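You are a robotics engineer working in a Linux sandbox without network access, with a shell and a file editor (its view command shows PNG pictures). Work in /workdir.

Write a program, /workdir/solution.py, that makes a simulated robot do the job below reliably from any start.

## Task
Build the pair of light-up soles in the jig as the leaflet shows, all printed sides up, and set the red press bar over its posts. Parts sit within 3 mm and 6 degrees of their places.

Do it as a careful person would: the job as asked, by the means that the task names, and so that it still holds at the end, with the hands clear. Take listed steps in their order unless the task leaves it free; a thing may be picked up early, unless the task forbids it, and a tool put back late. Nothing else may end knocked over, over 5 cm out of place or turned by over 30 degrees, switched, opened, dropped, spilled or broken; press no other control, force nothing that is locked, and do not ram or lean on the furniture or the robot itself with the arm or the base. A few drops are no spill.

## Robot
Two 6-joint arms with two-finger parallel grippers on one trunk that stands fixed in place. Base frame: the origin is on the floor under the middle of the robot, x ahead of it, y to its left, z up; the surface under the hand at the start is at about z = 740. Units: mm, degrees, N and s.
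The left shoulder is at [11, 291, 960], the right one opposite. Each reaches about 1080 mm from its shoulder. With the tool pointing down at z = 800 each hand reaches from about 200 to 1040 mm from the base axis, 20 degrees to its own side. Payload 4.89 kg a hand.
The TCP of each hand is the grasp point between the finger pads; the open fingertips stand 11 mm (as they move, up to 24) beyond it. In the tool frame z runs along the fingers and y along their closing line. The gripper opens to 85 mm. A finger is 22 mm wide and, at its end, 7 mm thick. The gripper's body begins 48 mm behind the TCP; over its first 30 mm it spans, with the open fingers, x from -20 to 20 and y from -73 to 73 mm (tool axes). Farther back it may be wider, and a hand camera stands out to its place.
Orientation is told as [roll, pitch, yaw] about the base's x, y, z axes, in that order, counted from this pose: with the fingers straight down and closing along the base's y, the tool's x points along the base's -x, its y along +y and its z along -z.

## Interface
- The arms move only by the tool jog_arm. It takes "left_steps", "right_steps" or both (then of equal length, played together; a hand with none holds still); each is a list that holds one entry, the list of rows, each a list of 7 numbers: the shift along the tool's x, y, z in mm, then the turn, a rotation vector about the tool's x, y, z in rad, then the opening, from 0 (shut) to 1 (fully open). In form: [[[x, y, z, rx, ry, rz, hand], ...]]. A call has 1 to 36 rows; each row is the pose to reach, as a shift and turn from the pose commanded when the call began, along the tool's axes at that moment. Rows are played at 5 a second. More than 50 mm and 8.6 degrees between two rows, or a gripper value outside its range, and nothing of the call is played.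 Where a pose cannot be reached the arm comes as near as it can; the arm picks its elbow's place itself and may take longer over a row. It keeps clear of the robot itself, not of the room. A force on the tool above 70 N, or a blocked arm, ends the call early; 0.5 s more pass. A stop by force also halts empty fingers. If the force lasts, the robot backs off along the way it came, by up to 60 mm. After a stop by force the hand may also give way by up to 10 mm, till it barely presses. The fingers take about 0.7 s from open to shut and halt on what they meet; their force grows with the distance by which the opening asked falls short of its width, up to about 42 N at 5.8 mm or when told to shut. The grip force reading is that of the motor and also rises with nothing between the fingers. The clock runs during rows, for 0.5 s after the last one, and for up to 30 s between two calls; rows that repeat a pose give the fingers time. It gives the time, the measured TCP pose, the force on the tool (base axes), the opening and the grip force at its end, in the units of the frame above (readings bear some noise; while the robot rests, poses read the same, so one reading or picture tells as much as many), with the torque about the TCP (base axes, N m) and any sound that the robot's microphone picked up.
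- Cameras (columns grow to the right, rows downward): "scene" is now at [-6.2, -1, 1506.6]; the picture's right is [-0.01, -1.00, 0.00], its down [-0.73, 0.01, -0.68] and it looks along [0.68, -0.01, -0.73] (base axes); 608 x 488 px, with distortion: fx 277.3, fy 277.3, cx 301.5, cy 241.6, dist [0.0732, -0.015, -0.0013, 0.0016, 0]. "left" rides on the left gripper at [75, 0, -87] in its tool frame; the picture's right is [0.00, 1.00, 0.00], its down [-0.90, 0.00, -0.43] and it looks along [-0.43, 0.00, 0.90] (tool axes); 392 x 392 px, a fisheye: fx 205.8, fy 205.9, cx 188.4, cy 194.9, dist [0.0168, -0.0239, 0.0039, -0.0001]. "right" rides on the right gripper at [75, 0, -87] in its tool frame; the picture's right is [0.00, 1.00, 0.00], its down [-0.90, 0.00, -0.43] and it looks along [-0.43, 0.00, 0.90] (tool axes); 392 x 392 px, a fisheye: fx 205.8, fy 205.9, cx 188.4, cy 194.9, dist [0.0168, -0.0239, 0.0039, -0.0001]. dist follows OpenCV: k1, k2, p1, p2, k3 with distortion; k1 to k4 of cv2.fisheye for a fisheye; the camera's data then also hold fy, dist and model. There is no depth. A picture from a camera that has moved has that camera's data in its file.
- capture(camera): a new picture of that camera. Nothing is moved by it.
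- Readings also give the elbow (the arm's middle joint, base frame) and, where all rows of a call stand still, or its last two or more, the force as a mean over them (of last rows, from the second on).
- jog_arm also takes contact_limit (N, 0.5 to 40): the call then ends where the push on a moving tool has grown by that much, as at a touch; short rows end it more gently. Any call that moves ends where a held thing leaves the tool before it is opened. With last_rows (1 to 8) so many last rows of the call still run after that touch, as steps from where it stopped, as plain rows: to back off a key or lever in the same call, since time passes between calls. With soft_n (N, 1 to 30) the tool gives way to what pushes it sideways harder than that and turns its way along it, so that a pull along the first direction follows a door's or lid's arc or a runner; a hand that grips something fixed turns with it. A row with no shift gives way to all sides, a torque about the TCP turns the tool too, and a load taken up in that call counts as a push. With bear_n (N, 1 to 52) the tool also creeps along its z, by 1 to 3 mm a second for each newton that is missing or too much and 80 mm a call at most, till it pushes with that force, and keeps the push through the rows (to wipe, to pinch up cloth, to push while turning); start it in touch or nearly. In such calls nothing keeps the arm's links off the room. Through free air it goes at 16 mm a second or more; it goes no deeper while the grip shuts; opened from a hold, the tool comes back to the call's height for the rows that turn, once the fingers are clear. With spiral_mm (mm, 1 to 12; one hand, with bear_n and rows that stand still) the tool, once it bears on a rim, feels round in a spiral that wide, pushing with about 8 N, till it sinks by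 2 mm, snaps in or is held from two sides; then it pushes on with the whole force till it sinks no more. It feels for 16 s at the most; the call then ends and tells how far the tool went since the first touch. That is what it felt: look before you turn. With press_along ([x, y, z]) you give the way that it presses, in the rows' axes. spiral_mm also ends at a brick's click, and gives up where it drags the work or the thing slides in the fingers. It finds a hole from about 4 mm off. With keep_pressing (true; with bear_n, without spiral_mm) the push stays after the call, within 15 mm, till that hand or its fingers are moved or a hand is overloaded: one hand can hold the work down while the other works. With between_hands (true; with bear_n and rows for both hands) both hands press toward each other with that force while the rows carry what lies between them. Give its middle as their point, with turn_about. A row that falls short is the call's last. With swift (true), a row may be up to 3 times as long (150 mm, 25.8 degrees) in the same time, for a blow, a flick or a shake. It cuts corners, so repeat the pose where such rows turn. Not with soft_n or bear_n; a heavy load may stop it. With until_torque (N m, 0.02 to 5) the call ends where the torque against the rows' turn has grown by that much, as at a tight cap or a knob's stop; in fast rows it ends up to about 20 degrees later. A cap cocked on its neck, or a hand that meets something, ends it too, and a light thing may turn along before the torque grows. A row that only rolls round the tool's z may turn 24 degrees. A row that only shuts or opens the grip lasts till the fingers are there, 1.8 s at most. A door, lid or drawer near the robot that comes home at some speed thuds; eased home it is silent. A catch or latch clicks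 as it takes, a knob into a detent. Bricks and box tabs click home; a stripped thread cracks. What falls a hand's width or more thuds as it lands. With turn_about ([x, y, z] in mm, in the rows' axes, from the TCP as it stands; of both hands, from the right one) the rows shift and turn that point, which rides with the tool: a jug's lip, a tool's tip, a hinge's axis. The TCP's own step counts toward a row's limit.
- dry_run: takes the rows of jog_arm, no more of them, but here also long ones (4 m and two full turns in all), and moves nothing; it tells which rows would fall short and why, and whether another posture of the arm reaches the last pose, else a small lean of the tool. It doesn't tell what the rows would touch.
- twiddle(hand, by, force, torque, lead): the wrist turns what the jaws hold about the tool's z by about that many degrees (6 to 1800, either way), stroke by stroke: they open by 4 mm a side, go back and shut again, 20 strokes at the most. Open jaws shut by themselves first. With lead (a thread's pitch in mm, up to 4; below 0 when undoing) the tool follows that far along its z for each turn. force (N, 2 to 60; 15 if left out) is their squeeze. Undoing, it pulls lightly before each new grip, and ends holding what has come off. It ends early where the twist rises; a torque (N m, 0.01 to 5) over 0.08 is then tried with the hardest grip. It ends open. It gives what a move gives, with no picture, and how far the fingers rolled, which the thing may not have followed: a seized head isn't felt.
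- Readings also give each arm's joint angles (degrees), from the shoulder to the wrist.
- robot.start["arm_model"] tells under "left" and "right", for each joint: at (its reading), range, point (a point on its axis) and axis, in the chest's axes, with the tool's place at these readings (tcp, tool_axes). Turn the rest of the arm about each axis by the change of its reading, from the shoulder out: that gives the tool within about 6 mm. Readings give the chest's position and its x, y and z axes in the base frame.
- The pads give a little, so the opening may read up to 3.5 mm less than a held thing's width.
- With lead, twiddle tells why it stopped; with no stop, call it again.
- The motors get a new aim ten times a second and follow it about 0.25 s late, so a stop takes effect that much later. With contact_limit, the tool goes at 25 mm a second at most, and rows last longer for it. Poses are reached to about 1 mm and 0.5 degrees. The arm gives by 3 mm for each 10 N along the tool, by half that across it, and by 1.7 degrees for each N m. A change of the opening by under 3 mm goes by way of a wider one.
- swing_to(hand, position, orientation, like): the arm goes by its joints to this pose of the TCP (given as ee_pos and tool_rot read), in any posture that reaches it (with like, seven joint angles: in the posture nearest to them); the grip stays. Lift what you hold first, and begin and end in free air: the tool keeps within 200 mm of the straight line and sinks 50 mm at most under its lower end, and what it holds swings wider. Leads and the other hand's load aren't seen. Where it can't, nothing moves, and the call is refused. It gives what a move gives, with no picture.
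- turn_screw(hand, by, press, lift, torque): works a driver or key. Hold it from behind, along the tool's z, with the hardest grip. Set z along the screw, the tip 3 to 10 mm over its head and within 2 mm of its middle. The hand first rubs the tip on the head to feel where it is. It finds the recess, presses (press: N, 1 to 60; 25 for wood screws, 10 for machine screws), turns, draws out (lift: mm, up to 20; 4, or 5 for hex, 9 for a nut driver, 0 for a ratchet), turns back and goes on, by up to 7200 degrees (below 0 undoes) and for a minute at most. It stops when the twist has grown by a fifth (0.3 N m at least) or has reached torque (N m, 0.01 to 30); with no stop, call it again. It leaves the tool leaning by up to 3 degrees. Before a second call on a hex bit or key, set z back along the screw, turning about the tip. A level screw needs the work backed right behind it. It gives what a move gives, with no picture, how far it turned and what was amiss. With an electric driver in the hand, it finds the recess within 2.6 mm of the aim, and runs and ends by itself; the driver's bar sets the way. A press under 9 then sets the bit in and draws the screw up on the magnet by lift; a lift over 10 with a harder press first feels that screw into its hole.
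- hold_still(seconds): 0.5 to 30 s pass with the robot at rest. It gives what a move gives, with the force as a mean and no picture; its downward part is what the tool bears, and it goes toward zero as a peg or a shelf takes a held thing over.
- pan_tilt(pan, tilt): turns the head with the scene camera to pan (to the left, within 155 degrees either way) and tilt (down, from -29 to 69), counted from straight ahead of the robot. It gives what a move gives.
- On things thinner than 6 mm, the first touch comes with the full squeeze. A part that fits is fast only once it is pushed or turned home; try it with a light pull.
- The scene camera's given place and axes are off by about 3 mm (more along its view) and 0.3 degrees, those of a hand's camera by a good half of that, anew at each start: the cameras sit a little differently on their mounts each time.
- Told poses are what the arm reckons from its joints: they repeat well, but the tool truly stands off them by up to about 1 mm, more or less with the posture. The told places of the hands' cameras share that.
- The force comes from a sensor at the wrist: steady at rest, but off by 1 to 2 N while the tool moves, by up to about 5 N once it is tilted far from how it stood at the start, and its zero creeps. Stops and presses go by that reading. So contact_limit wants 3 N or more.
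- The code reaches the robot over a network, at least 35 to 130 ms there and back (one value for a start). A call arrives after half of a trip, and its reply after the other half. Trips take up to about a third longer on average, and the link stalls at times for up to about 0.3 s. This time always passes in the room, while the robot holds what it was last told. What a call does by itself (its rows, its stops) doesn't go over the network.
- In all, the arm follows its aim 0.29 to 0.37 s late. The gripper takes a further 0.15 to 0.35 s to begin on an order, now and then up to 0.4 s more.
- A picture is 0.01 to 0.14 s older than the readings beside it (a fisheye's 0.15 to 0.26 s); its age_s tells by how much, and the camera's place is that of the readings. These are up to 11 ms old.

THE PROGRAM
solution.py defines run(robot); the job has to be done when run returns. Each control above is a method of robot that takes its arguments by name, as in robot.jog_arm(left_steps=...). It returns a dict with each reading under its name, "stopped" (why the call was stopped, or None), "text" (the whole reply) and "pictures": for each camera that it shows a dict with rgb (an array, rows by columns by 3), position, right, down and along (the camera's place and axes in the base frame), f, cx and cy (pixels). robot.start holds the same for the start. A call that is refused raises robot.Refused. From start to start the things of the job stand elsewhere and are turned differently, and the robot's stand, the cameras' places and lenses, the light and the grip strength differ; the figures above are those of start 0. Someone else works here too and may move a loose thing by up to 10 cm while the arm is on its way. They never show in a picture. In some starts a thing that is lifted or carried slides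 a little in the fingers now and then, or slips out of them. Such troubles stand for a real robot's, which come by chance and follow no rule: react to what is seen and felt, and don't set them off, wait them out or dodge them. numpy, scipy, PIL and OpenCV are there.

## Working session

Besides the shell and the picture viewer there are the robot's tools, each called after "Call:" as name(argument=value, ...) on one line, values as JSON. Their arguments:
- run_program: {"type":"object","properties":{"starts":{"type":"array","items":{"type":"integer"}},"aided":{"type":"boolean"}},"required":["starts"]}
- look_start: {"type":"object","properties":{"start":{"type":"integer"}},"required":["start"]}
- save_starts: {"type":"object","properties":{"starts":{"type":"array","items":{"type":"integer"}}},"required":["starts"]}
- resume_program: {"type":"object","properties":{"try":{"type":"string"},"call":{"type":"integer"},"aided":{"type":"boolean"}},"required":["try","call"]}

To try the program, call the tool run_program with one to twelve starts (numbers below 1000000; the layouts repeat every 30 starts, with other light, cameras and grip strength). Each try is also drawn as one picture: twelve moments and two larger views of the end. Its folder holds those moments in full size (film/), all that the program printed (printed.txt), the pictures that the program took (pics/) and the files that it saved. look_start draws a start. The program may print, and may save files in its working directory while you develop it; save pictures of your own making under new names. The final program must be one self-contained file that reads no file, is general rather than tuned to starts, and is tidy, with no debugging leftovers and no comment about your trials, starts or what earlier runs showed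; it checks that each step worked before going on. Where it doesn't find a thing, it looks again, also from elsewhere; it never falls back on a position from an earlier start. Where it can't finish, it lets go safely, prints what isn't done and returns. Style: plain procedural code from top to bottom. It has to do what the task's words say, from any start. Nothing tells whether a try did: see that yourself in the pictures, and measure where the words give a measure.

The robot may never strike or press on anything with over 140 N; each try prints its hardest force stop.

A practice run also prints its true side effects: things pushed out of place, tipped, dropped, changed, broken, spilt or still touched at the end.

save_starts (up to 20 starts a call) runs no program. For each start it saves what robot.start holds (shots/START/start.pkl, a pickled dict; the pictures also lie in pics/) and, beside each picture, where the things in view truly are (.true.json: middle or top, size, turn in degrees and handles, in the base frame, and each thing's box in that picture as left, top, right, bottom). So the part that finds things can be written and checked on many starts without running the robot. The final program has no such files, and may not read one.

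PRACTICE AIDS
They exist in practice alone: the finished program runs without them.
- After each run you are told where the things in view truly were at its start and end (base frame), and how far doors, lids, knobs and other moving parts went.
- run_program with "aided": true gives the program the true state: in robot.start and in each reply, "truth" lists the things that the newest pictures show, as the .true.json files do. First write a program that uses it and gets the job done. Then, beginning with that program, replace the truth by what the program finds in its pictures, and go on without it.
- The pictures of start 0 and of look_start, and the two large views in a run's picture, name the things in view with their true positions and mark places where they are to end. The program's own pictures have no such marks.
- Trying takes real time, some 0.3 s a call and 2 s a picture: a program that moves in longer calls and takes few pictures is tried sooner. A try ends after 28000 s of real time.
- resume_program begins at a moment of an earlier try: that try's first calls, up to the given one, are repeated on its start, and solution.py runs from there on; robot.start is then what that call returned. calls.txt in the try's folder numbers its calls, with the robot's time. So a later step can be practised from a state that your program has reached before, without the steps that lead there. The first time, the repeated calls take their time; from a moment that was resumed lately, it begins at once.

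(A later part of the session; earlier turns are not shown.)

```bash
cd /workdir && cat src/e_work.py
```

```text
# ---------------------------------------------------------------- grasping

# Where the fingers may take a part, the best first: how far along it, and its width there.
THICK_GRIPS, THIN_GRIPS = [(-28.0, 58.5), (38.0, 73.0), (-55.0, 59.0)], [(-28.0, 50.7), (38.0, 65.0)]
GRIPS = {'outsole': THICK_GRIPS, 'tread': THICK_GRIPS, 'midsole': THIN_GRIPS, 'insole': THIN_GRIPS,
         'light module': [(0.0, 22.0)], 'arch support': [(0.0, 16.0)], 'toe cushion': [(0.0, 34.0)],
         'press bar': [(0.0, 28.0)]}
# The height of the fingertips over a held part's underside.
TIPS = {'outsole': 9.0, 'tread': 7.0, 'light module': 7.0, 'arch support': 6.5, 'toe cushion': 7.0, 'midsole': 3.0,
        'insole': 0.5, 'press bar': 11.0}
LOAD = {'outsole': 120.0, 'tread': 120.0, 'midsole': 115.0, 'insole': 115.0, 'press bar': 115.0}
SQUEEZE = 7.0
# A finger's thickness and half its width, by the height over its tip.
FINGER = ([0, 8, 9, 36, 45, 60], [7.5, 7.5, 13.5, 13.5, 31, 31], [11, 11, 11, 11, 14, 20])


def grip_in_part(kind, along, turn, width, lean=0.0):
    """The hand's pose in the part's frame. A leaning hand has the lowest corner of its pads near
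    the part's middle."""
    if not lean:
        return np.array([along, 0, TIPS[kind] + tip_reach(width), turn, 0, 0])
    corner = within([along, 0, 0, turn], [2.5 * np.sign(lean), 0, 2.5, 0, lean])
    return within(corner, [-11 * np.sign(lean), 0, tip_reach(width)])


def grasp_pose(rig, hand, pose, grip):
    """The hand's pose for a grip on a part that may lie aslant."""
    goal = unwound(rig, hand, within(np.r_[pose[:4], 0, 0], grip))
    return lifted(goal, goal[2] + within(pose, [grip[0], 0, 0])[2] - pose[2])


def room_map(view, kind, side, pose):
    """A function that gives the distance of points from whatever lies on the table round a part."""
    grid = ground_grid(pose[:2] - 130, pose[:2] + 130, TABLE, 1.0)
    others = ((colour_layer(view, 'table') < 0.3) & (view['clear'] > 0)).astype(np.uint8)
    outline = footprint(kind, side, 1.5)[0]
    for piece in np.array_split(np.argsort(outline[:, 0]), 6 if kind in SOLES else 1):
        ends = np.abs(outline[:, 0] - outline[piece, 0].mean()) <= np.ptp(outline[piece, 0]) / 2 + 5
        cover(view, others, carry(pose, np.vstack([at_height(outline[ends], z) for z in (0, HEIGHT[kind])])))
    taken = cv2.morphologyEx(sample(others, project(view, grid), cv2.INTER_NEAREST), cv2.MORPH_OPEN,
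                             np.ones((3, 3), np.uint8))
    room = cv2.distanceTransform(1 - taken, cv2.DIST_L2, 5) - cv2.distanceTransform(taken, cv2.DIST_L2, 5)
    return lambda points: sample(room, (points[None, :, :2] - grid[0, 0, :2])[..., ::-1])[0]


def obstacles(rig, hand):
    """Points on the upper edges of the jig, its posts and the parts built in."""
    jig = rig['jig'][hand]
    clouds = [carry(jig, at_height(box_outline(100, 130, 8)[0], HEIGHT['jig']))]
    for y, z in itertools.product((-POST_Y, POST_Y), (POST_TOP, POST_TOP - 15, POST_TOP - 30)):
        clouds.append(carry(jig, at_height(box_outline(5, 5, 5, (POST_X, y))[0], z)))
    for kind, side in rig['done']:
        for grow in (0, -3.3) if kind == 'outsole' else (0,):
            clouds.append(carry(seat(rig, hand, kind, side), at_height(footprint(kind, side, grow)[0], HEIGHT[kind])))
    return np.vstack(clouds)


def clearance(points, pose, opening):
    """The least distance of the points from the gripper and from the space between its fingers."""
    local = carry(relative(pose, np.zeros(6)), points)
    x, y, z = np.abs(local[:, 0]), np.abs(local[:, 1]), local[:, 2] + tip_reach(opening)
    thickness, half_width = (np.interp(z, FINGER[0], sizes) for sizes in FINGER[1:])
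    fingers = np.where(z > -0.5, np.maximum(x - half_width, y - opening / 2 - thickness), np.inf)
    body = np.linalg.norm(local[:, None] - OPEN_HAND[:2, :3], axis=2) - OPEN_HAND[:2, 3] - 3
    return min(fingers.min(), body.min())


def seating_pose(rig, hand, kind, side, held, width):
    """The hand's pose that puts the held part into its seat, or None if the arm can't reach it.
    `held` is the part's pose in the hand's frame."""
    place, options = seat(rig, hand, kind, side), []
    for turn in range(0, 360, SYMMETRY.get(kind, 360)):
        pose = hand_for(place + [0, 0, 0, turn, 0, 0], held)
        if feasible(rig, hand, pose, hand_balls(width, LOAD.get(kind, 0))):
            pose = unwound(rig, hand, pose)
            awkward = abs(wrap(pose[3] - place[3])) if kind != 'press bar' else abs(posture(rig, hand, pose)[1])
            options.append((awkward, pose))
    return min(options, key=lambda option: option[0])[1] if options else None


def hand_for(place, held):
    """The hand's pose that brings the held part to the place, with the fingertips level."""
    pose = numbers(frame(*place) @ np.linalg.inv(frame(*held)))
    pose[5] = 0.0
    return pose + np.r_[place[:3] - within(pose, held)[:3], 0, 0, 0]


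def plan_grasp(rig, kind, side, pose, room=None, overturned=False):
    """The best way to take a part that belongs on this side. A direct grasp can put it into its
    seat, or hand it over if it is upside down; after any other it has to be set down where it is
    easier to take."""
    outline = footprint(kind, side)[0]
    fixed = {hand: obstacles(rig, hand) for hand in SIDES}
    plans = []
    for hand, (rank, (along, width)), turn in itertools.product(
            SIDES, enumerate(GRIPS[kind]), range(0, 360, 15 if kind in INSERTS else 180)):
        square = kind == 'toe cushion' or turn % 180 == 0
        if not square:
            width = np.ptp(outline @ frame(0, 0, 0, turn)[:2, 1])
        for lean in (0, 10, -10, 18, -18, 26, 34, 42) if kind in INSERTS else (0,):
            grip = grip_in_part(kind, along, turn, width, lean)
            goal = grasp_pose(rig, hand, pose, grip)
            if feasible(rig, hand, goal, hand_balls(width + 9), FULL_STRETCH - 3 if lean else EASY_STRETCH):
                break
        else:
            continue
        direct = square and not lean and (overturned or seating_pose(
            rig, hand, kind, side, relative(grip, np.zeros(6)), width) is not None)
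        length, wrist = posture(rig, hand, goal)
        cost = (0 if direct else 30) + abs(lean) / 4 + abs(wrist) / 60 + length / 100 + max(0, length - 770) / 10
        cost += 6 * rank + (0 if square else 3 + abs(wrap(turn, 90)) / 4)
        cost += 25 * sum(np.linalg.norm(failed[:2] - goal[:2]) < 12 and abs(wrap(failed[3] - goal[3], 180)) < 20
                         for failed in rig['failed_grasps'])
        for play, risk in ((4.5, 0), (2.5, 6)):
            opening = width + 2 * play
            space = clearance(fixed[hand], goal, opening)
            if space < 1.0:
                continue
            if room is not None:
                tips = [(x, s * y, -tip_reach(width)) for x in (-11, -4, 4, 11) for s in (1, -1)
                        for y in (opening / 2, opening / 2 + 7)]
                space = min(space, room(carry(goal, tips)).min())
            risk += 2 * np.clip(5 - space, 0, 5) + 20 * np.clip(1 - space, 0, 4)
            plans.append(dict(hand=hand, grip=grip, width=width, opening=opening, direct=direct, cost=cost + risk))
    return min(plans, key=lambda plan: plan['cost'], default=None)


def is_holding(rig, hand, width):
    return width - 3.7 < gap(rig, hand) < width + 2.0


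def grasp(rig, find):
    """Take a part as planned. Gives its pose in the hand's frame, or None with the hand empty."""
    hand, kind, pose, grip, width = (find[key] for key in ('hand', 'kind', 'pose', 'grip', 'width'))
    goal = grasp_pose(rig, hand, pose, grip)
    top = carry(pose, at_height(footprint(kind)[0], HEIGHT[kind]))[:, 2].max()
    hover = max(TABLE + 34, top + 10) - pose[2] - TIPS[kind]
    if not travel(rig, hand, lifted(goal, goal[2] + hover), opening=find['opening'], rest=3):
        rig['failed_grasps'].append(goal)
        return None
    view, model = look(rig, hand), edge_model(kind, find['side'])
    tilt = 0.2 if kind not in THIN and np.abs(pose[4:]).max() < 1 else 2.0
    pose, quality = fit([find['view'], view], model, pose, (3, 3, 4, 3, tilt, tilt), reaches=(5, 3, 2, 1.5))
    if fit([view], model, pose, np.full(6, 0.2), reaches=(1.5,))[1] < LEAST_QUALITY - 0.1:
        rig['failed_grasps'].append(np.r_[goal[:3], np.nan, 0, 0])
        return None
    if kind == 'toe cushion':
        pose[3] = goal[3] - grip[3]
    goal = grasp_pose(rig, hand, pose, grip)
    move(rig, hand, lifted(goal, goal[2] + hover - 3), step=3.0)
    if touch_down(rig, hand, goal[2], step=3.0) or tcp(rig, hand)[2] < goal[2] + 1.5:
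        move(rig, hand, opening=width - SQUEEZE, rest=5)
        if is_holding(rig, hand, width):
            held = relative(tcp(rig, hand), pose)
            move(rig, hand, lifted(rig['aim'][hand], goal[2] + 15), step=5.0)
            return held
        set_opening(rig, hand, find['opening'])
    rig['failed_grasps'].append(goal)
    rise(rig, hand)
    return None


def measure_held(rig, hand, kind, side, held, view):
    """The part's pose in the hand's frame, or None if it isn't seen there. The pads set an insert
    straight; any part may have slid along them or swung between them."""
    model = edge_model(kind, side)
    in_hand = dict(view, camera=np.linalg.inv(frame(*tcp(rig, hand))) @ view['camera'])
    if kind in INSERTS:
        model[:, 6:] *= kind != 'arch support'
        yaw = held[3] if kind == 'toe cushion' else held[3] - wrap(held[3], 180)
        held, sway = np.array([held[0], 0, held[2], yaw, held[4], 0]), (0.3, 0.1)
    else:
        sway = 2.0, 3.0
    sat, quality = fit([in_hand], model, held, (0.6, sway[0], 0.25, sway[1], 0.3, 0.3), reaches=(3, 2, 1.5, 1.5))
    if quality > 0.72:
        return sat
    fits = [fit([in_hand], model, held + [x, 0, z, 0, 0, 0], (3, sway[0], 2, sway[1], 5, 1), reaches=(6, 4, 2.5, 1.5))
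            for x, z in ((0, 0), (-4, 0), (4, 0), (0, -4))]
    slid, slid_quality = max(fits, key=lambda entry: entry[1])
    if max(quality, slid_quality) < LEAST_QUALITY - 0.1:
        return None
    return slid if slid_quality > quality + 0.15 else sat


# ---------------------------------------------------------------- seating

# How far over its seat a part first meets the edge of its recess, or the bar its posts.
ENTRY = {'outsole': 5.0, 'light module': 5.0, 'arch support': 5.0, 'toe cushion': 5.0, 'midsole': 10.0,
         'insole': 3.0, 'press bar': 20.5}
# How far each number of a part's pose may be from that of its seat.
INSERT_PLAY, LONG_PLAY = (2.2, 2.2, 2.5, 5, 6, 6), (2.5, 2.5, 2.0, 3, 1.5, 3.5)


def measure_outsole(rig, hand, side, view):
    """Note how the outsole lies in its cavity, which leaves it some play."""
    filled = [kind for kind in INSERTS if (kind, side) in rig['done']]
    guess = within(rig['jig'][hand], rig['outsoles'].get(side, seat_in_jig(rig, 'outsole', side)))
    pose, quality = fit([view], edge_model('outsole', side, filled), guess, (1, 1, 0.15, 1, 0.1, 0.1),
                        reaches=(2.5, 1.5, 1.5))
    if quality > LEAST_QUALITY:
        found = relative(rig['jig'][hand], pose)
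        rig['outsoles'][side] = np.r_[found[:2], CAVITY_FLOOR, found[3], 0, 0]


def wiggle(rig, hand, radius, turn, force):
    """Bear down lightly and feel round in a spiral, rocking about the vertical, and come back."""
    middle = rig['aim'][hand]
    shares = np.r_[np.linspace(0.3, 1, 12), np.ones(6), 0.6, 0.3, 0, 0]
    angles = np.arange(len(shares)) * 2 * np.pi / 7.5
    move(rig, hand, *(middle + share * np.array([radius * np.cos(a), radius * np.sin(a), 0, turn * np.sin(0.6 * a), 0, 0])
                      for share, a in zip(shares, angles)), bear_n=force)


def insert(rig, kind, side, hand, held, width):
    """Bring the held part into its seat. True once it is as deep as the fingers let it go."""
    load = LOAD.get(kind, 0)
    for _ in range(3):
        goal = seating_pose(rig, hand, kind, side, held, width)
        if goal is None or not is_holding(rig, hand, width):
            return False
        hover = lifted(goal, goal[2] + ENTRY[kind] + (20 if kind in INSERTS else 10))
        if np.linalg.norm(rig['aim'][hand][:2] - goal[:2]) < 10:
            move(rig, hand, lifted(rig['aim'][hand], hover[2]), hover, step=8.0, rest=2)
        else:
            travel(rig, hand, hover, load, rest=2)
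        if not is_holding(rig, hand, width):
            return False
        view = look(rig, hand)
        held = measure_held(rig, hand, kind, side, held, view)
        if held is None:
            return False
        if kind in INSERTS:
            outline = footprint(kind, grow=2.0)[0]
            cover(view, view['clear'], carry(within(tcp(rig, hand), held),
                                             np.vstack([at_height(outline, z) for z in (0, HEIGHT[kind])])))
            measure_outsole(rig, hand, side, view)
        goal = seating_pose(rig, hand, kind, side, held, width)
        if goal is None:
            return False
        tips = relative(held, [0, 0, -tip_reach(width)])[2]
        depth = ENTRY[kind] if kind == 'press bar' else min(ENTRY[kind], tips)
        deep_enough = goal[2] + ENTRY[kind] - (depth - 1.5)
        move(rig, hand, lifted(goal, goal[2] + ENTRY[kind] + 1.0), step=5.0, rest=1)
        move(rig, hand, rest=6 + int(depth / 2.5), bear_n=5.0)
        if tcp(rig, hand)[2] > deep_enough and is_holding(rig, hand, width):
            wiggle(rig, hand, 1.3, 0.6 if load else 1.5, 4.0)
        if tcp(rig, hand)[2] > deep_enough and is_holding(rig, hand, width):
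            move(rig, hand, rest=3, bear_n=9.0, spiral_mm=3.0)
        print('      entered', round(goal[2] + ENTRY[kind] - tcp(rig, hand)[2], 1), 'of', round(depth, 1), 'goal', goal, 'off', (tcp(rig, hand) - goal)[[0, 1, 3]])
        if tcp(rig, hand)[2] <= deep_enough:
            return is_holding(rig, hand, width)
    return False


def let_go(rig, hand, width):
    set_opening(rig, hand, width + 4.5)
    move(rig, hand, lifted(rig['aim'][hand], rig['aim'][hand][2] + 15), step=5.0, rest=2)


def press_home(rig, hand, kind, side, lying):
    """Press a thin layer down at its toe and its heel with the shut fingers, since pictures hardly
    tell how deep it lies in the rim. An end that stays up is rubbed in. True once both are down."""
    place = seat(rig, hand, kind, side)
    top = place[2] + HEIGHT[kind] + tip_reach(2)
    ends_down = 0
    for along in (60, -62, 60, -62, 60):
        start, end = (np.r_[within(pose, [along, 0, 0])[:2], top + 20, place[3], 0, 0] for pose in (lying, place))
        if rig['aim'][hand][2] < top + 25:
            move(rig, hand, lifted(rig['aim'][hand], start[2]), start, step=25.0)
        else:
            travel(rig, hand, start, opening=2, rest=3)
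        touch_down(rig, hand, top - 3, force=5.0)
        if tcp(rig, hand)[2] > top + 1.0:
            print('      stuck', along, round(tcp(rig, hand)[2] - top, 1))
            move(rig, hand, lifted(end, rig['aim'][hand][2]), step=1.5, rest=2, bear_n=4.0)
            wiggle(rig, hand, 2.0, 0.0, 5.0)
        print('      pressed', along, round(tcp(rig, hand)[2] - top, 1))
        ends_down = ends_down + 1 if tcp(rig, hand)[2] <= top + 1.0 else 0
        if ends_down == 2:
            break
    rise(rig, hand)
    return ends_down == 2


def is_seated(rig, hand, kind, side, *views):
    """Look, and for the thin layers feel, whether a part lies in its seat. Views from beside it tell
    its height better."""
    place, model = seat(rig, hand, kind, side), edge_model(kind, side, seated=True)
    if kind == 'press bar':
        view = look_down_on(rig, hand, place, TRAVEL + 60)
    else:
        view = look_down_on(rig, hand, seat(rig, hand, 'outsole', side))
    if kind in THIN:
        face = carry(place, at_height(sole_outline(side, -6.0)[0], HEIGHT[kind]))
        lying, quality = fit([view], model, place + [0, 0, 3, 0, 0, 0], (5, 5, 3, 4, 3, 3), reaches=(8, 6, 4, 2.5, 1.5))
        print('      grey', round(colour_share(view, COLOUR[kind], face), 2), relative(place, lying), round(quality, 2))
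        return (colour_share(view, COLOUR[kind], face) > 0.7 and not looks_blank(view, kind, place)
                and press_home(rig, hand, kind, side, lying if quality > LEAST_QUALITY else place))
    pose, quality = fit([*views, view], model, place, (2, 2, 3, 3, 2, 0.5 if kind == 'press bar' else 2),
                        reaches=(4, 2.5, 1.5, 1.5))
    offset = np.abs(relative(place, pose))
    print('      offset', relative(place, pose), round(quality, 2))
    if quality < LEAST_QUALITY or looks_blank(view, kind, pose) \
            or (offset > (INSERT_PLAY if kind in INSERTS else LONG_PLAY)).any():
        return False
    if kind != 'press bar':
        measure_outsole(rig, hand, side, view)
    return True


def free_place(rig, hand, kind, side, pose, held, lean, extra):
    """A free place on the table where this hand can set the held part down and a hand can take it
    from for its seat. Gives the part's pose there."""
    view = rig['overview']
    grid = ground_grid(WORK_LOW, WORK_HIGH, TABLE, 5.0)
    blue = (sample(colour_layer(view, 'table'), project(view, grid)) > 0.4).astype(np.uint8)
    for taken in rig['set_down']:
        blue[np.linalg.norm(grid[..., :2] - taken[:2], axis=-1) < taken[2]] = 0
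    room = cv2.distanceTransform(np.pad(blue, 1), cv2.DIST_L2, 5)[1:-1, 1:-1] * 5.0
    need = max(LOAD.get(kind, 35), 35 + extra) + 25
    places = grid[::4, ::4][room[::4, ::4] > need]
    cost = np.linalg.norm(places[:, :2] - pose[:2], axis=1) + np.linalg.norm(places[:, :2] - rig['jig'][hand][:2], axis=1)
    for place in places[np.argsort(cost)][:200]:
        for yaw in ((pose[3],) if lean else ()) + (rig['jig'][hand][3], 60, -60):
            there = np.r_[place, yaw, 0, 0]
            goal = hand_for(there, held)
            if feasible(rig, hand, goal, hand_balls(load=LOAD.get(kind, 0)), EASY_STRETCH - 10, 25) \
                    and clearance(obstacles(rig, hand), goal, FULL_OPENING) > 5:
                onward = plan_grasp(rig, kind, side, there)
                if onward is not None and onward['direct'] and onward['cost'] < 12:
                    return there
    return None


def set_down(rig, hand, kind, side, pose, held, width, roll=0.0):
    """Put the held part down on a free place of the table, from where it is taken anew. With the hand
    rolled, a part that stood on its edge falls flat there. Gives the place, or None if the part
    slipped out on the way."""
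    place = free_place(rig, hand, kind, side, pose, held, abs(rig['aim'][hand][4]) > 5, 45.0 if roll else 0.0)
    if place is None:
        place = pose
    goal = hand_for(place, held)
    travel(rig, hand, lifted(goal, goal[2] + 30), LOAD.get(kind, 0))
    if roll and is_holding(rig, hand, width):
        rolled = [rig['aim'][hand] + [0, 0, 10, 0, 0, sign * roll] for sign in (1, -1)]
        move(rig, hand, min(rolled, key=lambda way: posture(rig, hand, way)[0]))
    if not is_holding(rig, hand, width):
        return None
    touch_down(rig, hand, TABLE + 10, force=3.0, step=3.0)
    if roll:
        move(rig, hand, rig['aim'][hand] + [0, 0, 3, 0, 0, 0])
    set_opening(rig, hand, width + 7)
    here = rig['aim'][hand]
    move(rig, hand, np.r_[carry(here, [0, 0, 35 if roll else 15]), here[3:]], step=4.0)
    if roll:
        move(rig, hand, np.r_[here[:2], TRAVEL, here[3], 0, 0])
    rig['set_down'].append((*place[:2], LOAD.get(kind, 20) + 15))
    return place


def salvage(rig, kind, pose, breadth):
    """Take a part that lies in no known way across its breadth, feeling for the ground, and lay it
    flat on the table. Gives its new place, or None."""
    opening = min(breadth + 13, FULL_OPENING)
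    ways = [(hand, unwound(rig, hand, np.r_[pose[:2], TABLE + 45 + tip_reach(opening), pose[3] + turn, 0, 0]))
            for hand in SIDES for turn in (0, 180)]
    ways = [(hand, above) for hand, above in ways if feasible(rig, hand, above, hand_balls(opening))
            and clearance(obstacles(rig, hand), above - [0, 0, 15, 0, 0, 0], opening) > 1]
    if not ways:
        return None
    hand, above = min(ways, key=lambda way: posture(rig, *way)[0] + abs(posture(rig, *way)[1]))
    park(rig, other(hand))
    travel(rig, hand, lifted(above, TRAVEL), opening=opening)
    over_outsole = any(done == 'outsole' and np.all(np.abs(relative(seat(rig, hand, done, side), pose)[:2]) < (90, 45))
                       for done, side in rig['done'])
    floor = CAVITY_FLOOR + HEIGHT['outsole'] - 1 if over_outsole and kind not in INSERTS else -2
    move(rig, hand, lifted(above, above[2] + 15), step=15.0)
    touch_down(rig, hand, TABLE + floor + tip_reach(opening), force=3.0)
    move(rig, hand, rig['aim'][hand] + [0, 0, 1.5 + tip_reach(breadth) - tip_reach(opening), 0, 0, 0])
    move(rig, hand, opening=0.0, rest=7)
    width = gap(rig, hand)
    if not 3 < width < breadth + 8:
        set_opening(rig, hand, opening)
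        rise(rig, hand)
        return None
    held = np.array([0, 0, -tip_reach(width) - 10, 0, 0, 0])
    move(rig, hand, rig['aim'][hand] + [0, 0, 15, 0, 0, 0], step=5.0)
    on_edge = width < min(HEIGHT[kind] + 2, GRIPS[kind][0][1] - 2.5)
    return set_down(rig, hand, kind, open_sides(rig, kind)[0], np.r_[pose[:2], TABLE, above[3:]], held, width,
                    50.0 if on_edge else 0.0)


def turn_over(rig, giver, kind, held, width):
    """Pass a part that is upside down to the other hand, the two facing each other in the air.
    Gives that hand, the part's pose in it and its width there; or the same of the first hand if the
    other one didn't get hold of it."""
    taker = other(giver)
    along = relative(held, np.zeros(6))[0]
    along, new_width = max(GRIPS[kind], key=lambda grip: abs(grip[0] - along))
    heading, turn, tilt = -45.0 * SIDES[giver], 0.0, (90.0, 0.0)
    if kind == 'light module':
        new_width, turn, tilt = 2 * INSERTS[kind][0], 90.0 * SIDES[giver], (0.0, 90.0 * SIDES[giver])
    offer = np.array([*HAND_OVER * [1, SIDES[giver], 1], heading, -90, 0])
    part = frame(*offer) @ frame(*held)
    take = np.r_[(part @ [along, 0, min(HEIGHT[kind] + 1, 9) - tip_reach(new_width), 1])[:3], heading + turn, *tilt]
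    outward = np.r_[frame(0, 0, 0, heading)[:3, 0], 0, 0, 0]
    near, away = take + 60 * outward, np.r_[(take + 170 * outward)[:4], 0, 0]
    passed = (travel(rig, giver, np.r_[offer[:4], 0, 0], LOAD.get(kind, 0)) and move(rig, giver, offer)
              and travel(rig, taker, away, opening=new_width + 14) and move(rig, taker, near, rest=2)
              and move(rig, taker, take, step=5.0, contact_limit=6.0))
    if passed:
        move(rig, taker, opening=new_width - SQUEEZE, rest=6)
        passed = is_holding(rig, taker, new_width)
    if passed:
        set_opening(rig, giver, width + 12)
    else:
        set_opening(rig, taker, new_width + 14)
    if np.linalg.norm((rig['aim'][taker] - take)[:3]) < 169:
        move(rig, taker, near, step=10.0)
        move(rig, taker, away)
    move(rig, giver, np.r_[rig['aim'][giver][:3], heading, 0, 0])
    if not passed:
        park(rig, taker)
        return giver, held, width
    park(rig, giver)
    return taker, numbers(np.linalg.inv(frame(*take)) @ part @ frame(0, 0, HEIGHT[kind], 0, 0, 180)), new_width


# ---------------------------------------------------------------- the job


def open_sides(rig, kind):
    return [side for side in (['left'] if kind == 'press bar' else SIDES) if (kind, side) not in rig['done']]


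def choose_side(rig, kind, pose):
    """The open seat that suits a part at this pose best, with an eye on the next part of its kind."""
    sides = open_sides(rig, kind)

    def cost(side, at):
        plan = plan_grasp(rig, kind, side, at)
        return plan['cost'] if plan else 100.0

    if len(sides) == 1:
        return sides[0]
    others = spots(rig, kind)[:1]
    return min(sides, key=lambda side: cost(side, pose) + sum(
        cost(rest, spot) for spot in others for rest in sides if rest != side))


def inspect(rig, kind, rough):
    """Measure a loose part near a rough pose from straight above, with the hand that is to take it.
    Of a part that has fallen and lies in no known way, or defies the grasps, it gives the breadth."""
    side = 'left' if kind == 'tread' else choose_side(rig, kind, rough)
    plan = plan_grasp(rig, kind, side, rough, overturned=kind == 'tread')
    hand = plan['hand'] if plan else nearer_hand(rough)
    for _ in range(4):
        view = look_down_on(rig, hand, rough, TRAVEL + (50 if kind == 'press bar' else 0))
        side, pose = identify(rig, view, kind, rough) or (None, None)
        plan = None
        if pose is not None:
            overturned = looks_blank(view, kind, pose)
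            if kind not in SOLES:
                side = choose_side(rig, kind, pose)
            if (kind, side) in rig['done'] and not overturned:
                return None
            room = room_map(view, kind, side, pose) if pose[2] < TABLE + 5 else None
            plan = plan_grasp(rig, kind, side, pose, room, overturned)
        if kind in rig['fallen'] and (plan is None or 2 <= sum(
                np.linalg.norm(failed[:2] - within(pose, plan['grip'])[:2]) < 15 for failed in rig['failed_grasps'])):
            blotch = find_blotch(rig, view, kind, rough if pose is None else pose)
            if blotch is not None and np.linalg.norm(blotch[0][:2] - rough[:2]) < 12:
                return dict(pose=blotch[0], breadth=blotch[1])
            if blotch is not None:
                rough = blotch[0]
                continue
        if plan is None:
            return None
        if plan['hand'] == hand and np.linalg.norm(pose[:2] - rough[:2]) < 30:
            return dict(plan, kind=kind, side=side, pose=pose, view=view, overturned=overturned)
        hand, rough = plan['hand'], pose
    return None


def search(rig, kind):
    """A loose part of this kind and the way to take it, or None if there is none to be found."""
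    for guise, rough in places_to_look(rig, kind):
        find = inspect(rig, guise, rough)
        if find is not None:
            return find
    return None


def build_in(rig, kind, find):
    """Bring a part into its seat, or to where it is better to take; the hand ends empty. Gives the
    place at which to look for it if it isn't in its seat yet."""
    if 'breadth' in find:
        return salvage(rig, kind, find['pose'], find['breadth'])
    hand, side, pose, width = (find[key] for key in ('hand', 'side', 'pose', 'width'))
    held = grasp(rig, find)
    if held is None:
        return pose
    if find['direct'] and find['overturned'] and is_holding(rig, hand, width):
        hand, held, width = turn_over(rig, hand, find['kind'], held, width)
        side = other(side) if kind in SOLES else side
    elif find['direct'] and insert(rig, kind, side, hand, held, width):
        let_go(rig, hand, width)
        if not is_seated(rig, hand, kind, side, *([] if kind in THIN else [look(rig, hand)])):
            return seat(rig, hand, kind, side)
        rig['done'].append((kind, side))
        return None
    place = set_down(rig, hand, kind, side, pose, held, width) if is_holding(rig, hand, width) else None
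    if place is not None:
        return place
    # The part has slipped out, perhaps over the jig or even into its seat.
    rig['fallen'].add(kind)
    let_go(rig, hand, width + 4)
    if side in open_sides(rig, kind) and is_seated(rig, hand, kind, side):
        rig['done'].append((kind, side))
        return None
    return rig['jig'][hand]


def do_step(rig, kind):
    """Bring every part of one kind into its seat."""
    for _ in range(12):
        find = search(rig, kind) if open_sides(rig, kind) else None
        if find is None:
            break
        place = build_in(rig, kind, find)
        if place is not None:
            spots(rig, kind).insert(0, place)
    return not open_sides(rig, kind)


def run(robot):
    start = robot.start
    rig = dict(robot=robot, reading=start, aim={}, opening={hand: FULL_OPENING for hand in SIDES},
               mount={hand: np.zeros(6) for hand in SIDES}, jig={}, leaflet=None, head_shift=np.zeros(2),
               outsoles={}, done=[], failed_grasps=[], fallen=set(), adrift=set(),
               shoulders={hand: np.add(start['chest position'], start['arm_model'][hand]['point'][0])
                          for hand in SIDES})
    for hand in SIDES:
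        rig['aim'][hand] = tcp(rig, hand)
    rough = find_fixtures(rig)
    if rough is None or not all(any(calibrate(rig, hand, rough) for _ in range(3)) for hand in ('left', 'right')):
        print('Not done: the jig was not found.')
        return
    rig['head_shift'] = rig['jig']['left'][:2] - rough[:2]
    rig['overview']['camera'][:2, 3] += rig['head_shift']
    if rig['leaflet'] is not None:
        rig['leaflet'][:2] += rig['head_shift']
    for kind in STEPS:
        if not do_step(rig, kind):
            print('Not done:', kind)
            break
    for hand in SIDES:
        park(rig, hand)
```

```bash
cd /workdir && cat src/z_dev.py build.sh ed.py ev.sh why.sh lg.sh; ls
```

```text
# ======================= development logging =======================
import pickle as _pk, time as _time
np.set_printoptions(precision=2, suppress=True, linewidth=220)
_D = dict(rig=None, n=0, fits=[])
import builtins as _b
_log = open('log.txt', 'w')
def print(*a):
    _b.print(*a, file=_log, flush=True)
    if str(a[0]).startswith(('Not done', 'END')): _b.print(*a)
def _t(): return f"[{_D['rig']['reading']['t']:.0f}s c{_D.get('calls',0)}]" if _D['rig'] else ''
def _f(v):
    if isinstance(v, np.ndarray): return '(' + ' '.join(f'{x:.2f}'.rstrip('0').rstrip('.') for x in v.ravel()[:12]) + ')'
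    if isinstance(v, dict): return '' if ('image' in v or 'robot' in v) else '{' + ' '.join(f'{k}={_f(x)}' for k, x in v.items()) + '}'
    if isinstance(v, (tuple, list)): return '[' + ' '.join(_f(x) for x in v) + ']'
    if isinstance(v, float): return f'{v:.2f}'
    return '' if callable(v) else str(v)
def _notes(r): return [l[:200] for l in r['text'].split('\n') if l and not l.startswith(('left_', 'right_', 'left joints', 'right joints', 'chest', 'head pan', 't:', 'stopped in'))]
def _wrap(name, pre=False, extra=None):
    f = globals()[name]
    def g(*a, **k):
        if a and isinstance(a[0], dict) and 'robot' in a[0]: _D['rig'] = a[0]
        if pre and name == 'inspect': _pk.dump(({x: y for x, y in a[0].items() if x not in ('robot', 'reading')}, a[1:], _D['n']), open(f"rig{_D['calls']}.pkl", 'wb'))
        if pre: print(_t(), '>', name, _f(a), _f(k))
        r = f(*a, **k)
        print(_t(), ' ', name, '' if pre else _f([x for x in a if isinstance(x, str)]), '->', _f(r), extra(a, r) if extra else '')
        if name in ('identify', 'is_seated', 'survey') and 'truth' in _D:
            ks = [x.replace('tread', 'outsole') for x in a if isinstance(x, str) and x not in SIDES]
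            T = _D['truth']; T = T['things'] if isinstance(T, dict) else T
            print('        truth', [(t['name'][:9], t['centre'], t['yaw'] + 90, t['tilt']) for t in T if (ks and ks[0] in t['name']) or (not ks and t['tilt'] > 2 and t['name'] != 'leaflet')])
        return r
    globals()[name] = g
_fit = fit
def fit(views, model, guess, spread, *a, **k):
    r = _fit(views, model, guess, spread, *a, **k)
    print('        fit', [v.get('n') for v in views], _f(r[0]), f'q={r[1]:.2f}')
    _D['fits'].append(([(v.get('n'), v['camera']) for v in views], model, np.array(guess), spread, k, r))
    return r
_mv = make_view
def make_view(picture, *a, **k):
    v = _mv(picture, *a, **k); _D['n'] += 1; v['n'] = _D['n']
    _pk.dump((picture, [np.copy(x) if isinstance(x, np.ndarray) else x for x in a], k), open(f"view{_D['n']}.pkl", 'wb'))
    return v
_move = move
def move(rig, hand, *poses, **k):
    _D['rig'] = rig
    ok = _move(rig, hand, *poses, **k); r = rig['reading']
    if not ok or 'contact_limit' in k or 'bear_n' in k or (not poses):
        print('      move', hand, 'spiral' if 'spiral_mm' in k else 'bear' if 'bear_n' in k else 'touch' if 'contact_limit' in k else '', 'ok' if ok else 'STOP', _f(tcp(rig, hand)), 'want', _f(poses[-1]) if poses else '', 'F', r[hand + '_contact_force'], 'T', r[hand + '_wrist_torque'], 'gap', gap(rig, hand),
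              (r['stopped'] or '')[:90] if 'as much as was asked' not in (r['stopped'] or '') else '', _notes(r) or '')
    elif _notes(r): print('      NOTE', _notes(r))
    return ok
for _n in ('inspect', 'set_down', 'insert', 'turn_over', 'salvage'): _wrap(_n, pre=True)
for _n in ('identify', 'find_blotch', 'grasp', 'measure_held', 'is_seated', 'find_fixtures', 'survey') + EXTRA_LOG: 
    if _n in globals(): _wrap(_n)
_wrap('calibrate', extra=lambda a, r: _f(a[0]['jig'].get(a[1])) + _f(a[0]['mount'][a[1]]) + _f(a[0]['leaflet']))
class _Counter:
    def __init__(s, r): s.r = r; s.start = r.start; s.Refused = r.Refused
    def __getattr__(s, n):
        f = getattr(s.r, n)
        def g(**k):
            _D['calls'] = _D.get('calls', 0) + 1
            if n == 'jog_arm' and _D.get('drop'):
                key = _D['drop'][0] + '_steps'
                if key in k and len(k[key][0]) > 5:
                    rows = k[key][0]; cut = _rng.integers(1, len(rows) - 4)
                    for row in rows[cut:]: row[6] = min(1.0, (_D['drop'][1] + 9) / 85)
                    print('      DROP at row', cut, 'of', len(rows)); _D['drop'] = None
            r = f(**k)
            if n == 'capture' and 'truth' in r: _D['truth'] = r['truth']
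            return r
        return g
_run = run
def run(robot):
    try: _run(_Counter(robot))
    finally:
        _pk.dump(_D['fits'], open('fits.pkl', 'wb'))
        print('END', _t(), len(_D['rig']['done']), 'done; views', _D['n'], 'cpu', round(_time.process_time()))
if 'drop' in MODE:
    _ins, _step, _dropped = insert, do_step, []
    def insert(rig, kind, side, hand, held, width):
        global _rng
        if not _dropped: _rng = np.random.default_rng(int(abs(rig['jig']['left'][0] * 1e4)) % 100000 + len(MODE))
        if _dropped.count(kind) < (2 if kind in INSERTS else 1): _D['drop'] = hand, width; _dropped.append(kind)
        r = _ins(rig, kind, side, hand, held, width); _D['drop'] = None
        return r
    def do_step(rig, kind):
        ok = _step(rig, kind)
        if not ok: print('Not done (dev)', kind, _t())
        return ok or kind != 'outsole'
#!/bin/bash
# build.sh dev|final [mode]
cd /workdir
cat src/a_shapes.py src/b_sight.py src/c_arms.py src/d_find.py src/e_work.py > core.py
if [ "$1" = dev ]; then (cat core.py; echo "EXTRA_LOG = (); MODE = '$2'"; cat src/z_dev.py) > solution.py; else cp core.py solution.py; fi
python3 -c "import ast,sys; ast.parse(open('/workdir/solution.py').read())" && echo built
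def sub(path, old, new, count=1):
    s = open(path).read()
    assert s.count(old) >= 1, (path, old)
    open(path, 'w').write(s.replace(old, new) if count == 0 else s.replace(old, new, count))
def between(path, a, b, new):
    s = open(path).read()
    i = s.index(a); j = s.index(b, i) if b else len(s)
    open(path, 'w').write(s[:i] + new + s[j:])
A, B, Cc, D, E, Z = ['src/' + n for n in ('a_shapes.py', 'b_sight.py', 'c_arms.py', 'd_find.py', 'e_work.py', 'z_dev.py')]
#!/bin/bash
# ev.sh RUN : unusual events
for d in $(ls -d /workdir/runs/$1*| sort -V); do echo "== $(basename $d)"; awk '{ if (match($0, /^\[[0-9]+s c[0-9]+\]/)) t=substr($0,1,RLENGTH) }
 /left the tool/ {print t, "SLIP", $2, $4,$5,$6; next}
 /NOTE|out of reach/ {print t, substr($0,1,170); next}
 /move .* STOP/ && !/touch STOP/ {print t, substr($0,7,190); next}
 /identify .*None|grasp .*None|measure_held .*None|insert .*False|is_seated .*False|calibrate.*False|> set_down|> turn_over|survey/ {if (!/\[[0-9]s c/) print substr($0,1,90); next}
 /spiral/ {print t, "spiral"}' $d/log.txt; done
#!/bin/bash
# why.sh RUN pattern lines : lines before each match
for d in $(ls -d /workdir/runs/$1*| sort -V); do grep -B${3:-4} -E "$2" $d/log.txt | sed 's/ T \[[^]]*\]//; s/stopped in row [0-9]* ([a-z]* hand)//' | grep -v '^--' | cut -c1-${W:-170} | sed "1i == $(basename $d)"; done
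#!/bin/bash
# lg.sh RUN_START from to [f]
d=$(ls -d /workdir/runs/$1); f=$d/log.txt; [ -f $f ] || f=$d/printed.txt
awk -v a=$2 -v b=$3 '{ if (match($0, /^\[[0-9]+s c[0-9]+\]/)) { t=substr($0,2)+0 } if (t>=a && t<=b) print }' $f | grep -v '^\.\.\.' | grep -v "build_in  ->" | { if [ -z "$4" ]; then grep -v '^        fit'; else cat; fi; } | sed 's/ T \[[^]]*\]//; s/stopped in row [0-9]* ([a-z]* hand)//' | cut -c1-${W:-200}
X.pkl
build.sh
camlib.py
core.py
ed.py
ev.sh
lg.sh
lib0.py
modelfit.py
mont.py
ov.py
per.py
pics
runs
shots
show.py
solution.py
src
start0
stats.py
t_arch.py
t_arch2.py
t_close.py
t_col.py
t_dims.py
t_disc.py
t_id.py
t_mask.py
t_print.py
t_scene.py
truth.py
v
why.sh
```

```bash
cd /workdir && ./build.sh dev drop && ls runs | tail -3
```

```text
built
011_start7
011_start8
011_start9
```

Call:
run_program(starts=[1,2,3,5,6,8], aided=true)

```text
start 1: the program ran to its end; ended at 3404 s after 1433 calls; force stops 0; side effects: none; picture: runs/012_start1/film.png
truly, at the start (base frame, mm): left outsole middle [654.0, -45.0, 749.0], turned -74.0 degrees; light module middle [494.0, 235.0, 746.0], turned 177.0 degrees; arch support middle [733.0, -183.0, 746.0], turned 91.0 degrees; toe cushion middle [883.0, -123.0, 746.0], turned -37.0 degrees; left midsole middle [532.0, 480.0, 759.0], turned -99.0 degrees; left insole middle [593.0, -263.0, 758.0], turned -87.0 degrees; right outsole middle [705.0, 353.0, 749.0], turned -99.0 degrees; light module middle [692.0, 441.0, 746.0], turned 42.0 degrees; arch support middle [759.0, -236.0, 746.0], turned 75.0 degrees; toe cushion middle [936.0, -237.0, 746.0], turned -54.0 degrees; right midsole middle [585.0, -171.0, 759.0], turned -84.0 degrees; right insole middle [545.0,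 572.0, 758.0], turned -96.0 degrees; press bar middle [684.0, -387.0, 752.0], turned -164.0 degrees; wooden rest middle [586.0, -217.0, 748.0], turned -85.0 degrees; leaflet middle [944.0, 207.0, 873.0], turned -88.0 degrees; wooden rest middle [536.0, 527.0, 748.0], turned -98.0 degrees
truly, at the end (base frame, mm): left outsole middle [616.0, 203.0, 757.0], turned -90.0 degrees; arch support middle [628.0, 49.0, 759.0], turned 89.0 degrees; toe cushion middle [655.0, 98.0, 758.0], turned -53.0 degrees; left midsole middle [622.0, 183.0, 771.0], turned -99.0 degrees; left insole middle [776.0, 554.0, 742.0], turned -94.0 degrees; right outsole middle [615.0, 97.0, 757.0], turned -90.0 degrees; light module middle [580.0, 222.0, 768.0], turned 94.0 degrees; arch support middle [631.0, 83.0, 763.0], turned 36.0 degrees; toe cushion middle [656.0, 202.0, 758.0], turned -64.0 degrees; right midsole middle [625.0, 96.0, 771.0], turned -90.0 degrees; right insole middle [545.0, 572.0, 758.0], turned -96.0 degrees; press bar middle [570.0, 150.0, 781.0], turned -90.0 degrees; wooden rest middle [536.0, 527.0, 748.0], turned -98.0 degrees
Not done (dev) light module [660s c317]
Not done (dev) midsole [1736s c805]
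Not done (dev) insole [2826s c1164]
Not done (dev) press bar [3401s c1432]
END [3404s c1433] 7 done; views 289 cpu 89

start 2: the program ran to its end; ended at 1701 s after 967 calls; force stops 0; side effects: none; picture: runs/012_start2/film.png
truly, at the start (base frame, mm): left outsole middle [608.0, -69.0, 749.0], turned -96.0 degrees; light module middle [438.0, 491.0, 746.0], turned -94.0 degrees; arch support middle [796.0, -63.0, 746.0], turned 107.0 degrees; toe cushion middle [756.0, -162.0, 746.0], turned -14.0 degrees; left midsole middle [728.0, 308.0, 759.0], turned -81.0 degrees; left insole middle [611.0, -293.0, 758.0], turned -87.0 degrees; right outsole middle [417.0, 220.0, 749.0], turned -93.0 degrees; light module middle [730.0, 51.0, 746.0], turned 86.0 degrees; arch support middle [734.0, 135.0, 746.0], turned -62.0 degrees; toe cushion middle [802.0, -256.0, 746.0], turned -123.0 degrees; right midsole middle [605.0, -200.0, 759.0], turned -84.0 degrees; right insole middle [711.0, 399.0, 758.0], turned -78.0 degrees; press bar middle [564.0, -377.0, 752.0], turned -178.0 degrees; wooden rest middle [605.0, -247.0, 748.0], turned -86.0 degrees; wooden rest middle [717.0, 353.0, 748.0], turned -79.0 degrees; leaflet middle [950.0, 92.0, 873.0], turned -92.0 degrees
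truly, at the end (base frame, mm): left outsole middle [616.0, 153.0, 757.0], turned -90.0 degrees; light module middle [561.0, 201.0, 764.0], turned -58.0 degrees; left insole middle [615.0, 153.0, 766.0], turned -90.0 degrees; right outsole middle [615.0, 47.0, 757.0], turned -90.0 degrees; arch support middle [728.0, 102.0, 746.0], turned -17.0 degrees; right midsole middle [618.0, -21.0, 756.0], turned -93.0 degrees; right insole middle [615.0, 47.0, 764.0], turned -89.0 degrees; press bar middle [580.0, 99.0, 780.0], turned -96.0 degrees; wooden rest middle [717.0, 353.0, 748.0], turned -79.0 degrees
Not done (dev) light module [504s c283]
Not done (dev) arch support [947s c554]
Not done (dev) midsole [1320s c764]
Not done (dev) press bar [1698s c966]
END [1701s c967] 9 done; views 260 cpu 103

start 3: the program ran to its end; ended at 1315 s after 705 calls; force stops 0; side effects: none; picture: runs/012_start3/film.png
truly, at the start (base frame, mm): left outsole middle [556.0, -99.0, 749.0], turned -90.0 degrees; light module middle [794.0, 212.0, 746.0], turned -88.0 degrees; arch support middle [735.0, 94.0, 746.0], turned 21.0 degrees; toe cushion middle [828.0, -303.0, 746.0], turned -17.0 degrees; left midsole middle [660.0, 454.0, 759.0], turned -60.0 degrees; left insole middle [549.0, -302.0, 758.0], turned -85.0 degrees; right outsole middle [585.0, 306.0, 749.0], turned 106.0 degrees; light module middle [726.0, 289.0, 746.0], turned -100.0 degrees; arch support middle [798.0, 106.0, 746.0], turned -1.0 degrees; toe cushion middle [520.0, -421.0, 746.0], turned 142.0 degrees; right midsole middle [538.0, -210.0, 759.0], turned -82.0 degrees; right insole middle [611.0, 533.0, 758.0], turned -57.0 degrees; press bar middle [759.0, -97.0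, 752.0], turned 91.0 degrees; wooden rest middle [540.0, -256.0, 748.0], turned -83.0 degrees; leaflet middle [943.0, 138.0, 873.0], turned -90.0 degrees; wooden rest middle [633.0, 492.0, 748.0], turned -58.0 degrees
truly, at the end (base frame, mm): left outsole middle [615.0, 153.0, 757.0], turned -90.0 degrees; arch support middle [735.0, 94.0, 746.0], turned 21.0 degrees; left insole middle [615.0, 153.0, 766.0], turned -90.0 degrees; right outsole middle [616.0, 47.0, 757.0], turned -90.0 degrees; arch support middle [636.0, -10.0, 759.0], turned -28.0 degrees; right insole middle [615.0, 47.0, 766.0], turned -90.0 degrees; press bar middle [569.0, 101.0, 780.0], turned 90.0 degrees; wooden rest middle [633.0, 492.0, 748.0], turned -58.0 degrees; wooden rest middle [541.0, -255.0, 748.0], turned -83.0 degrees
Not done (dev) arch support [767s c413]
END [1315s c705] 11 done; views 159 cpu 88

start 5: the program ran to its end; ended at 1275 s after 746 calls; force stops 0; side effects: none; picture: runs/012_start5/film.png
truly, at the start (base frame, mm): left outsole middle [644.0, -123.0, 749.0], turned -103.0 degrees; light module middle [919.0, 365.0, 746.0], turned 22.0 degrees; arch support middle [773.0, -221.0, 746.0], turned 108.0 degrees; toe cushion middle [846.0, -61.0, 746.0], turned 3.0 degrees; left midsole middle [617.0, 386.0, 759.0], turned -94.0 degrees; left insole middle [616.0, -352.0, 758.0], turned -81.0 degrees; right outsole middle [570.0, 252.0, 749.0], turned 95.0 degrees; light module middle [789.0, 316.0, 746.0], turned -11.0 degrees; arch support middle [783.0, -100.0, 746.0], turned 130.0 degrees; toe cushion middle [839.0, -330.0, 746.0], turned 111.0 degrees; right midsole middle [599.0, -261.0, 759.0], turned -78.0 degrees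; right insole middle [621.0, 478.0, 758.0], turned -91.0 degrees; press bar middle [724.0, -513.0, 752.0], turned -26.0 degrees; wooden rest middle [605.0, -307.0, 748.0], turned -79.0 degrees; wooden rest middle [616.0, 432.0, 748.0], turned -92.0 degrees
truly, at the end (base frame, mm): left outsole middle [715.0, 102.0, 757.0], turned -90.0 degrees; arch support middle [718.0, -47.0, 759.0], turned 90.0 degrees; left midsole middle [715.0, 102.0, 760.0], turned -90.0 degrees; left insole middle [715.0, 102.0, 766.0], turned -90.0 degrees; right outsole middle [715.0, -3.0, 757.0], turned -90.0 degrees; right midsole middle [685.0, -68.0, 763.0], turned -101.0 degrees; right insole middle [714.0, -3.0, 766.0], turned -90.0 degrees; press bar middle [670.0, 50.0, 780.0], turned 90.0 degrees; wooden rest middle [616.0, 432.0, 748.0], turned -92.0 degrees; wooden rest middle [605.0, -307.0, 748.0], turned -79.0 degrees
Not done (dev) arch support [641s c379]
Not done (dev) midsole [1096s c642]
END [1275s c746] 11 done; views 189 cpu 81

start 6: the program ran to its end; ended at 1074 s after 590 calls; force stops 0; side effects: none; picture: runs/012_start6/film.png
truly, at the start (base frame, mm): left outsole middle [597.0, 18.0, 749.0], turned -98.0 degrees; light module middle [680.0, 371.0, 746.0], turned -115.0 degrees; arch support middle [738.0, 24.0, 746.0], turned -53.0 degrees; toe cushion middle [836.0, -72.0, 746.0], turned -176.0 degrees; left midsole middle [487.0, 501.0, 759.0], turned -80.0 degrees; left insole middle [569.0, -195.0, 758.0], turned -102.0 degrees; right outsole middle [462.0, 360.0, 749.0], turned 103.0 degrees; light module middle [643.0, 613.0, 746.0], turned 148.0 degrees; arch support middle [746.0, -202.0, 746.0], turned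 124.0 degrees; toe cushion middle [824.0, -215.0, 746.0], turned 60.0 degrees; right midsole middle [586.0, -104.0, 759.0], turned -99.0 degrees; right insole middle [468.0, 592.0, 758.0], turned -77.0 degrees; press bar middle [665.0, -344.0, 752.0], turned 28.0 degrees; wooden rest middle [574.0, -149.0, 748.0], turned -101.0 degrees
truly, at the end (base frame, mm): left outsole middle [616.0, 253.0, 757.0], turned -90.0 degrees; left midsole middle [615.0, 253.0, 760.0], turned -91.0 degrees; left insole middle [615.0, 253.0, 766.0], turned -90.0 degrees; right outsole middle [615.0, 147.0, 757.0], turned -90.0 degrees; right insole middle [615.0, 148.0, 766.0], turned -90.0 degrees; press bar middle [570.0, 199.0, 780.0], turned 90.0 degrees; wooden rest middle [474.0, 546.0, 748.0], turned -78.0 degrees; green last middle [620.0, -870.0, 773.0], turned -102.0 degrees
END [1074s c590] 13 done; views 134 cpu 62

start 8: the program ran to its end; ended at 1257 s after 716 calls; force stops 0; side effects: none; picture: runs/012_start8/film.png
truly, at the start (base frame, mm): left outsole middle [550.0, -77.0, 749.0], turned -108.0 degrees; light module middle [735.0, 278.0, 746.0], turned 39.0 degrees; arch support middle [495.0, 62.0, 746.0], turned -150.0 degrees; toe cushion middle [719.0, -132.0, 746.0], turned -37.0 degrees; left midsole middle [560.0, 435.0, 759.0], turned -106.0 degrees; left insole middle [543.0, -292.0, 758.0], turned -85.0 degrees; right outsole middle [529.0, 268.0, 749.0], turned -82.0 degrees; light module middle [676.0, 264.0, 746.0], turned 161.0 degrees; arch support middle [782.0, -308.0, 746.0], turned 86.0 degrees; toe cushion middle [621.0, -455.0, 746.0], turned 125.0 degrees; right midsole middle [533.0, -200.0, 759.0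], turned -82.0 degrees; right insole middle [583.0, 525.0, 758.0], turned -103.0 degrees; press bar middle [640.0, -390.0, 752.0], turned 0.0 degrees; wooden rest middle [535.0, -246.0, 748.0], turned -84.0 degrees; leaflet middle [926.0, 29.0, 873.0], turned -95.0 degrees
truly, at the end (base frame, mm): left outsole middle [616.0, 153.0, 757.0], turned -90.0 degrees; left insole middle [615.0, 152.0, 766.0], turned -91.0 degrees; right outsole middle [616.0, 47.0, 757.0], turned -90.0 degrees; right midsole middle [615.0, 47.0, 760.0], turned -90.0 degrees; right insole middle [615.0, 47.0, 766.0], turned -90.0 degrees; press bar middle [570.0, 100.0, 780.0], turned 90.0 degrees; wooden rest middle [569.0, 481.0, 748.0], turned -104.0 degrees; wooden rest middle [535.0, -246.0, 748.0], turned -84.0 degrees
Not done (dev) press bar [1254s c715]
END [1257s c716] 12 done; views 172 cpu 68
```

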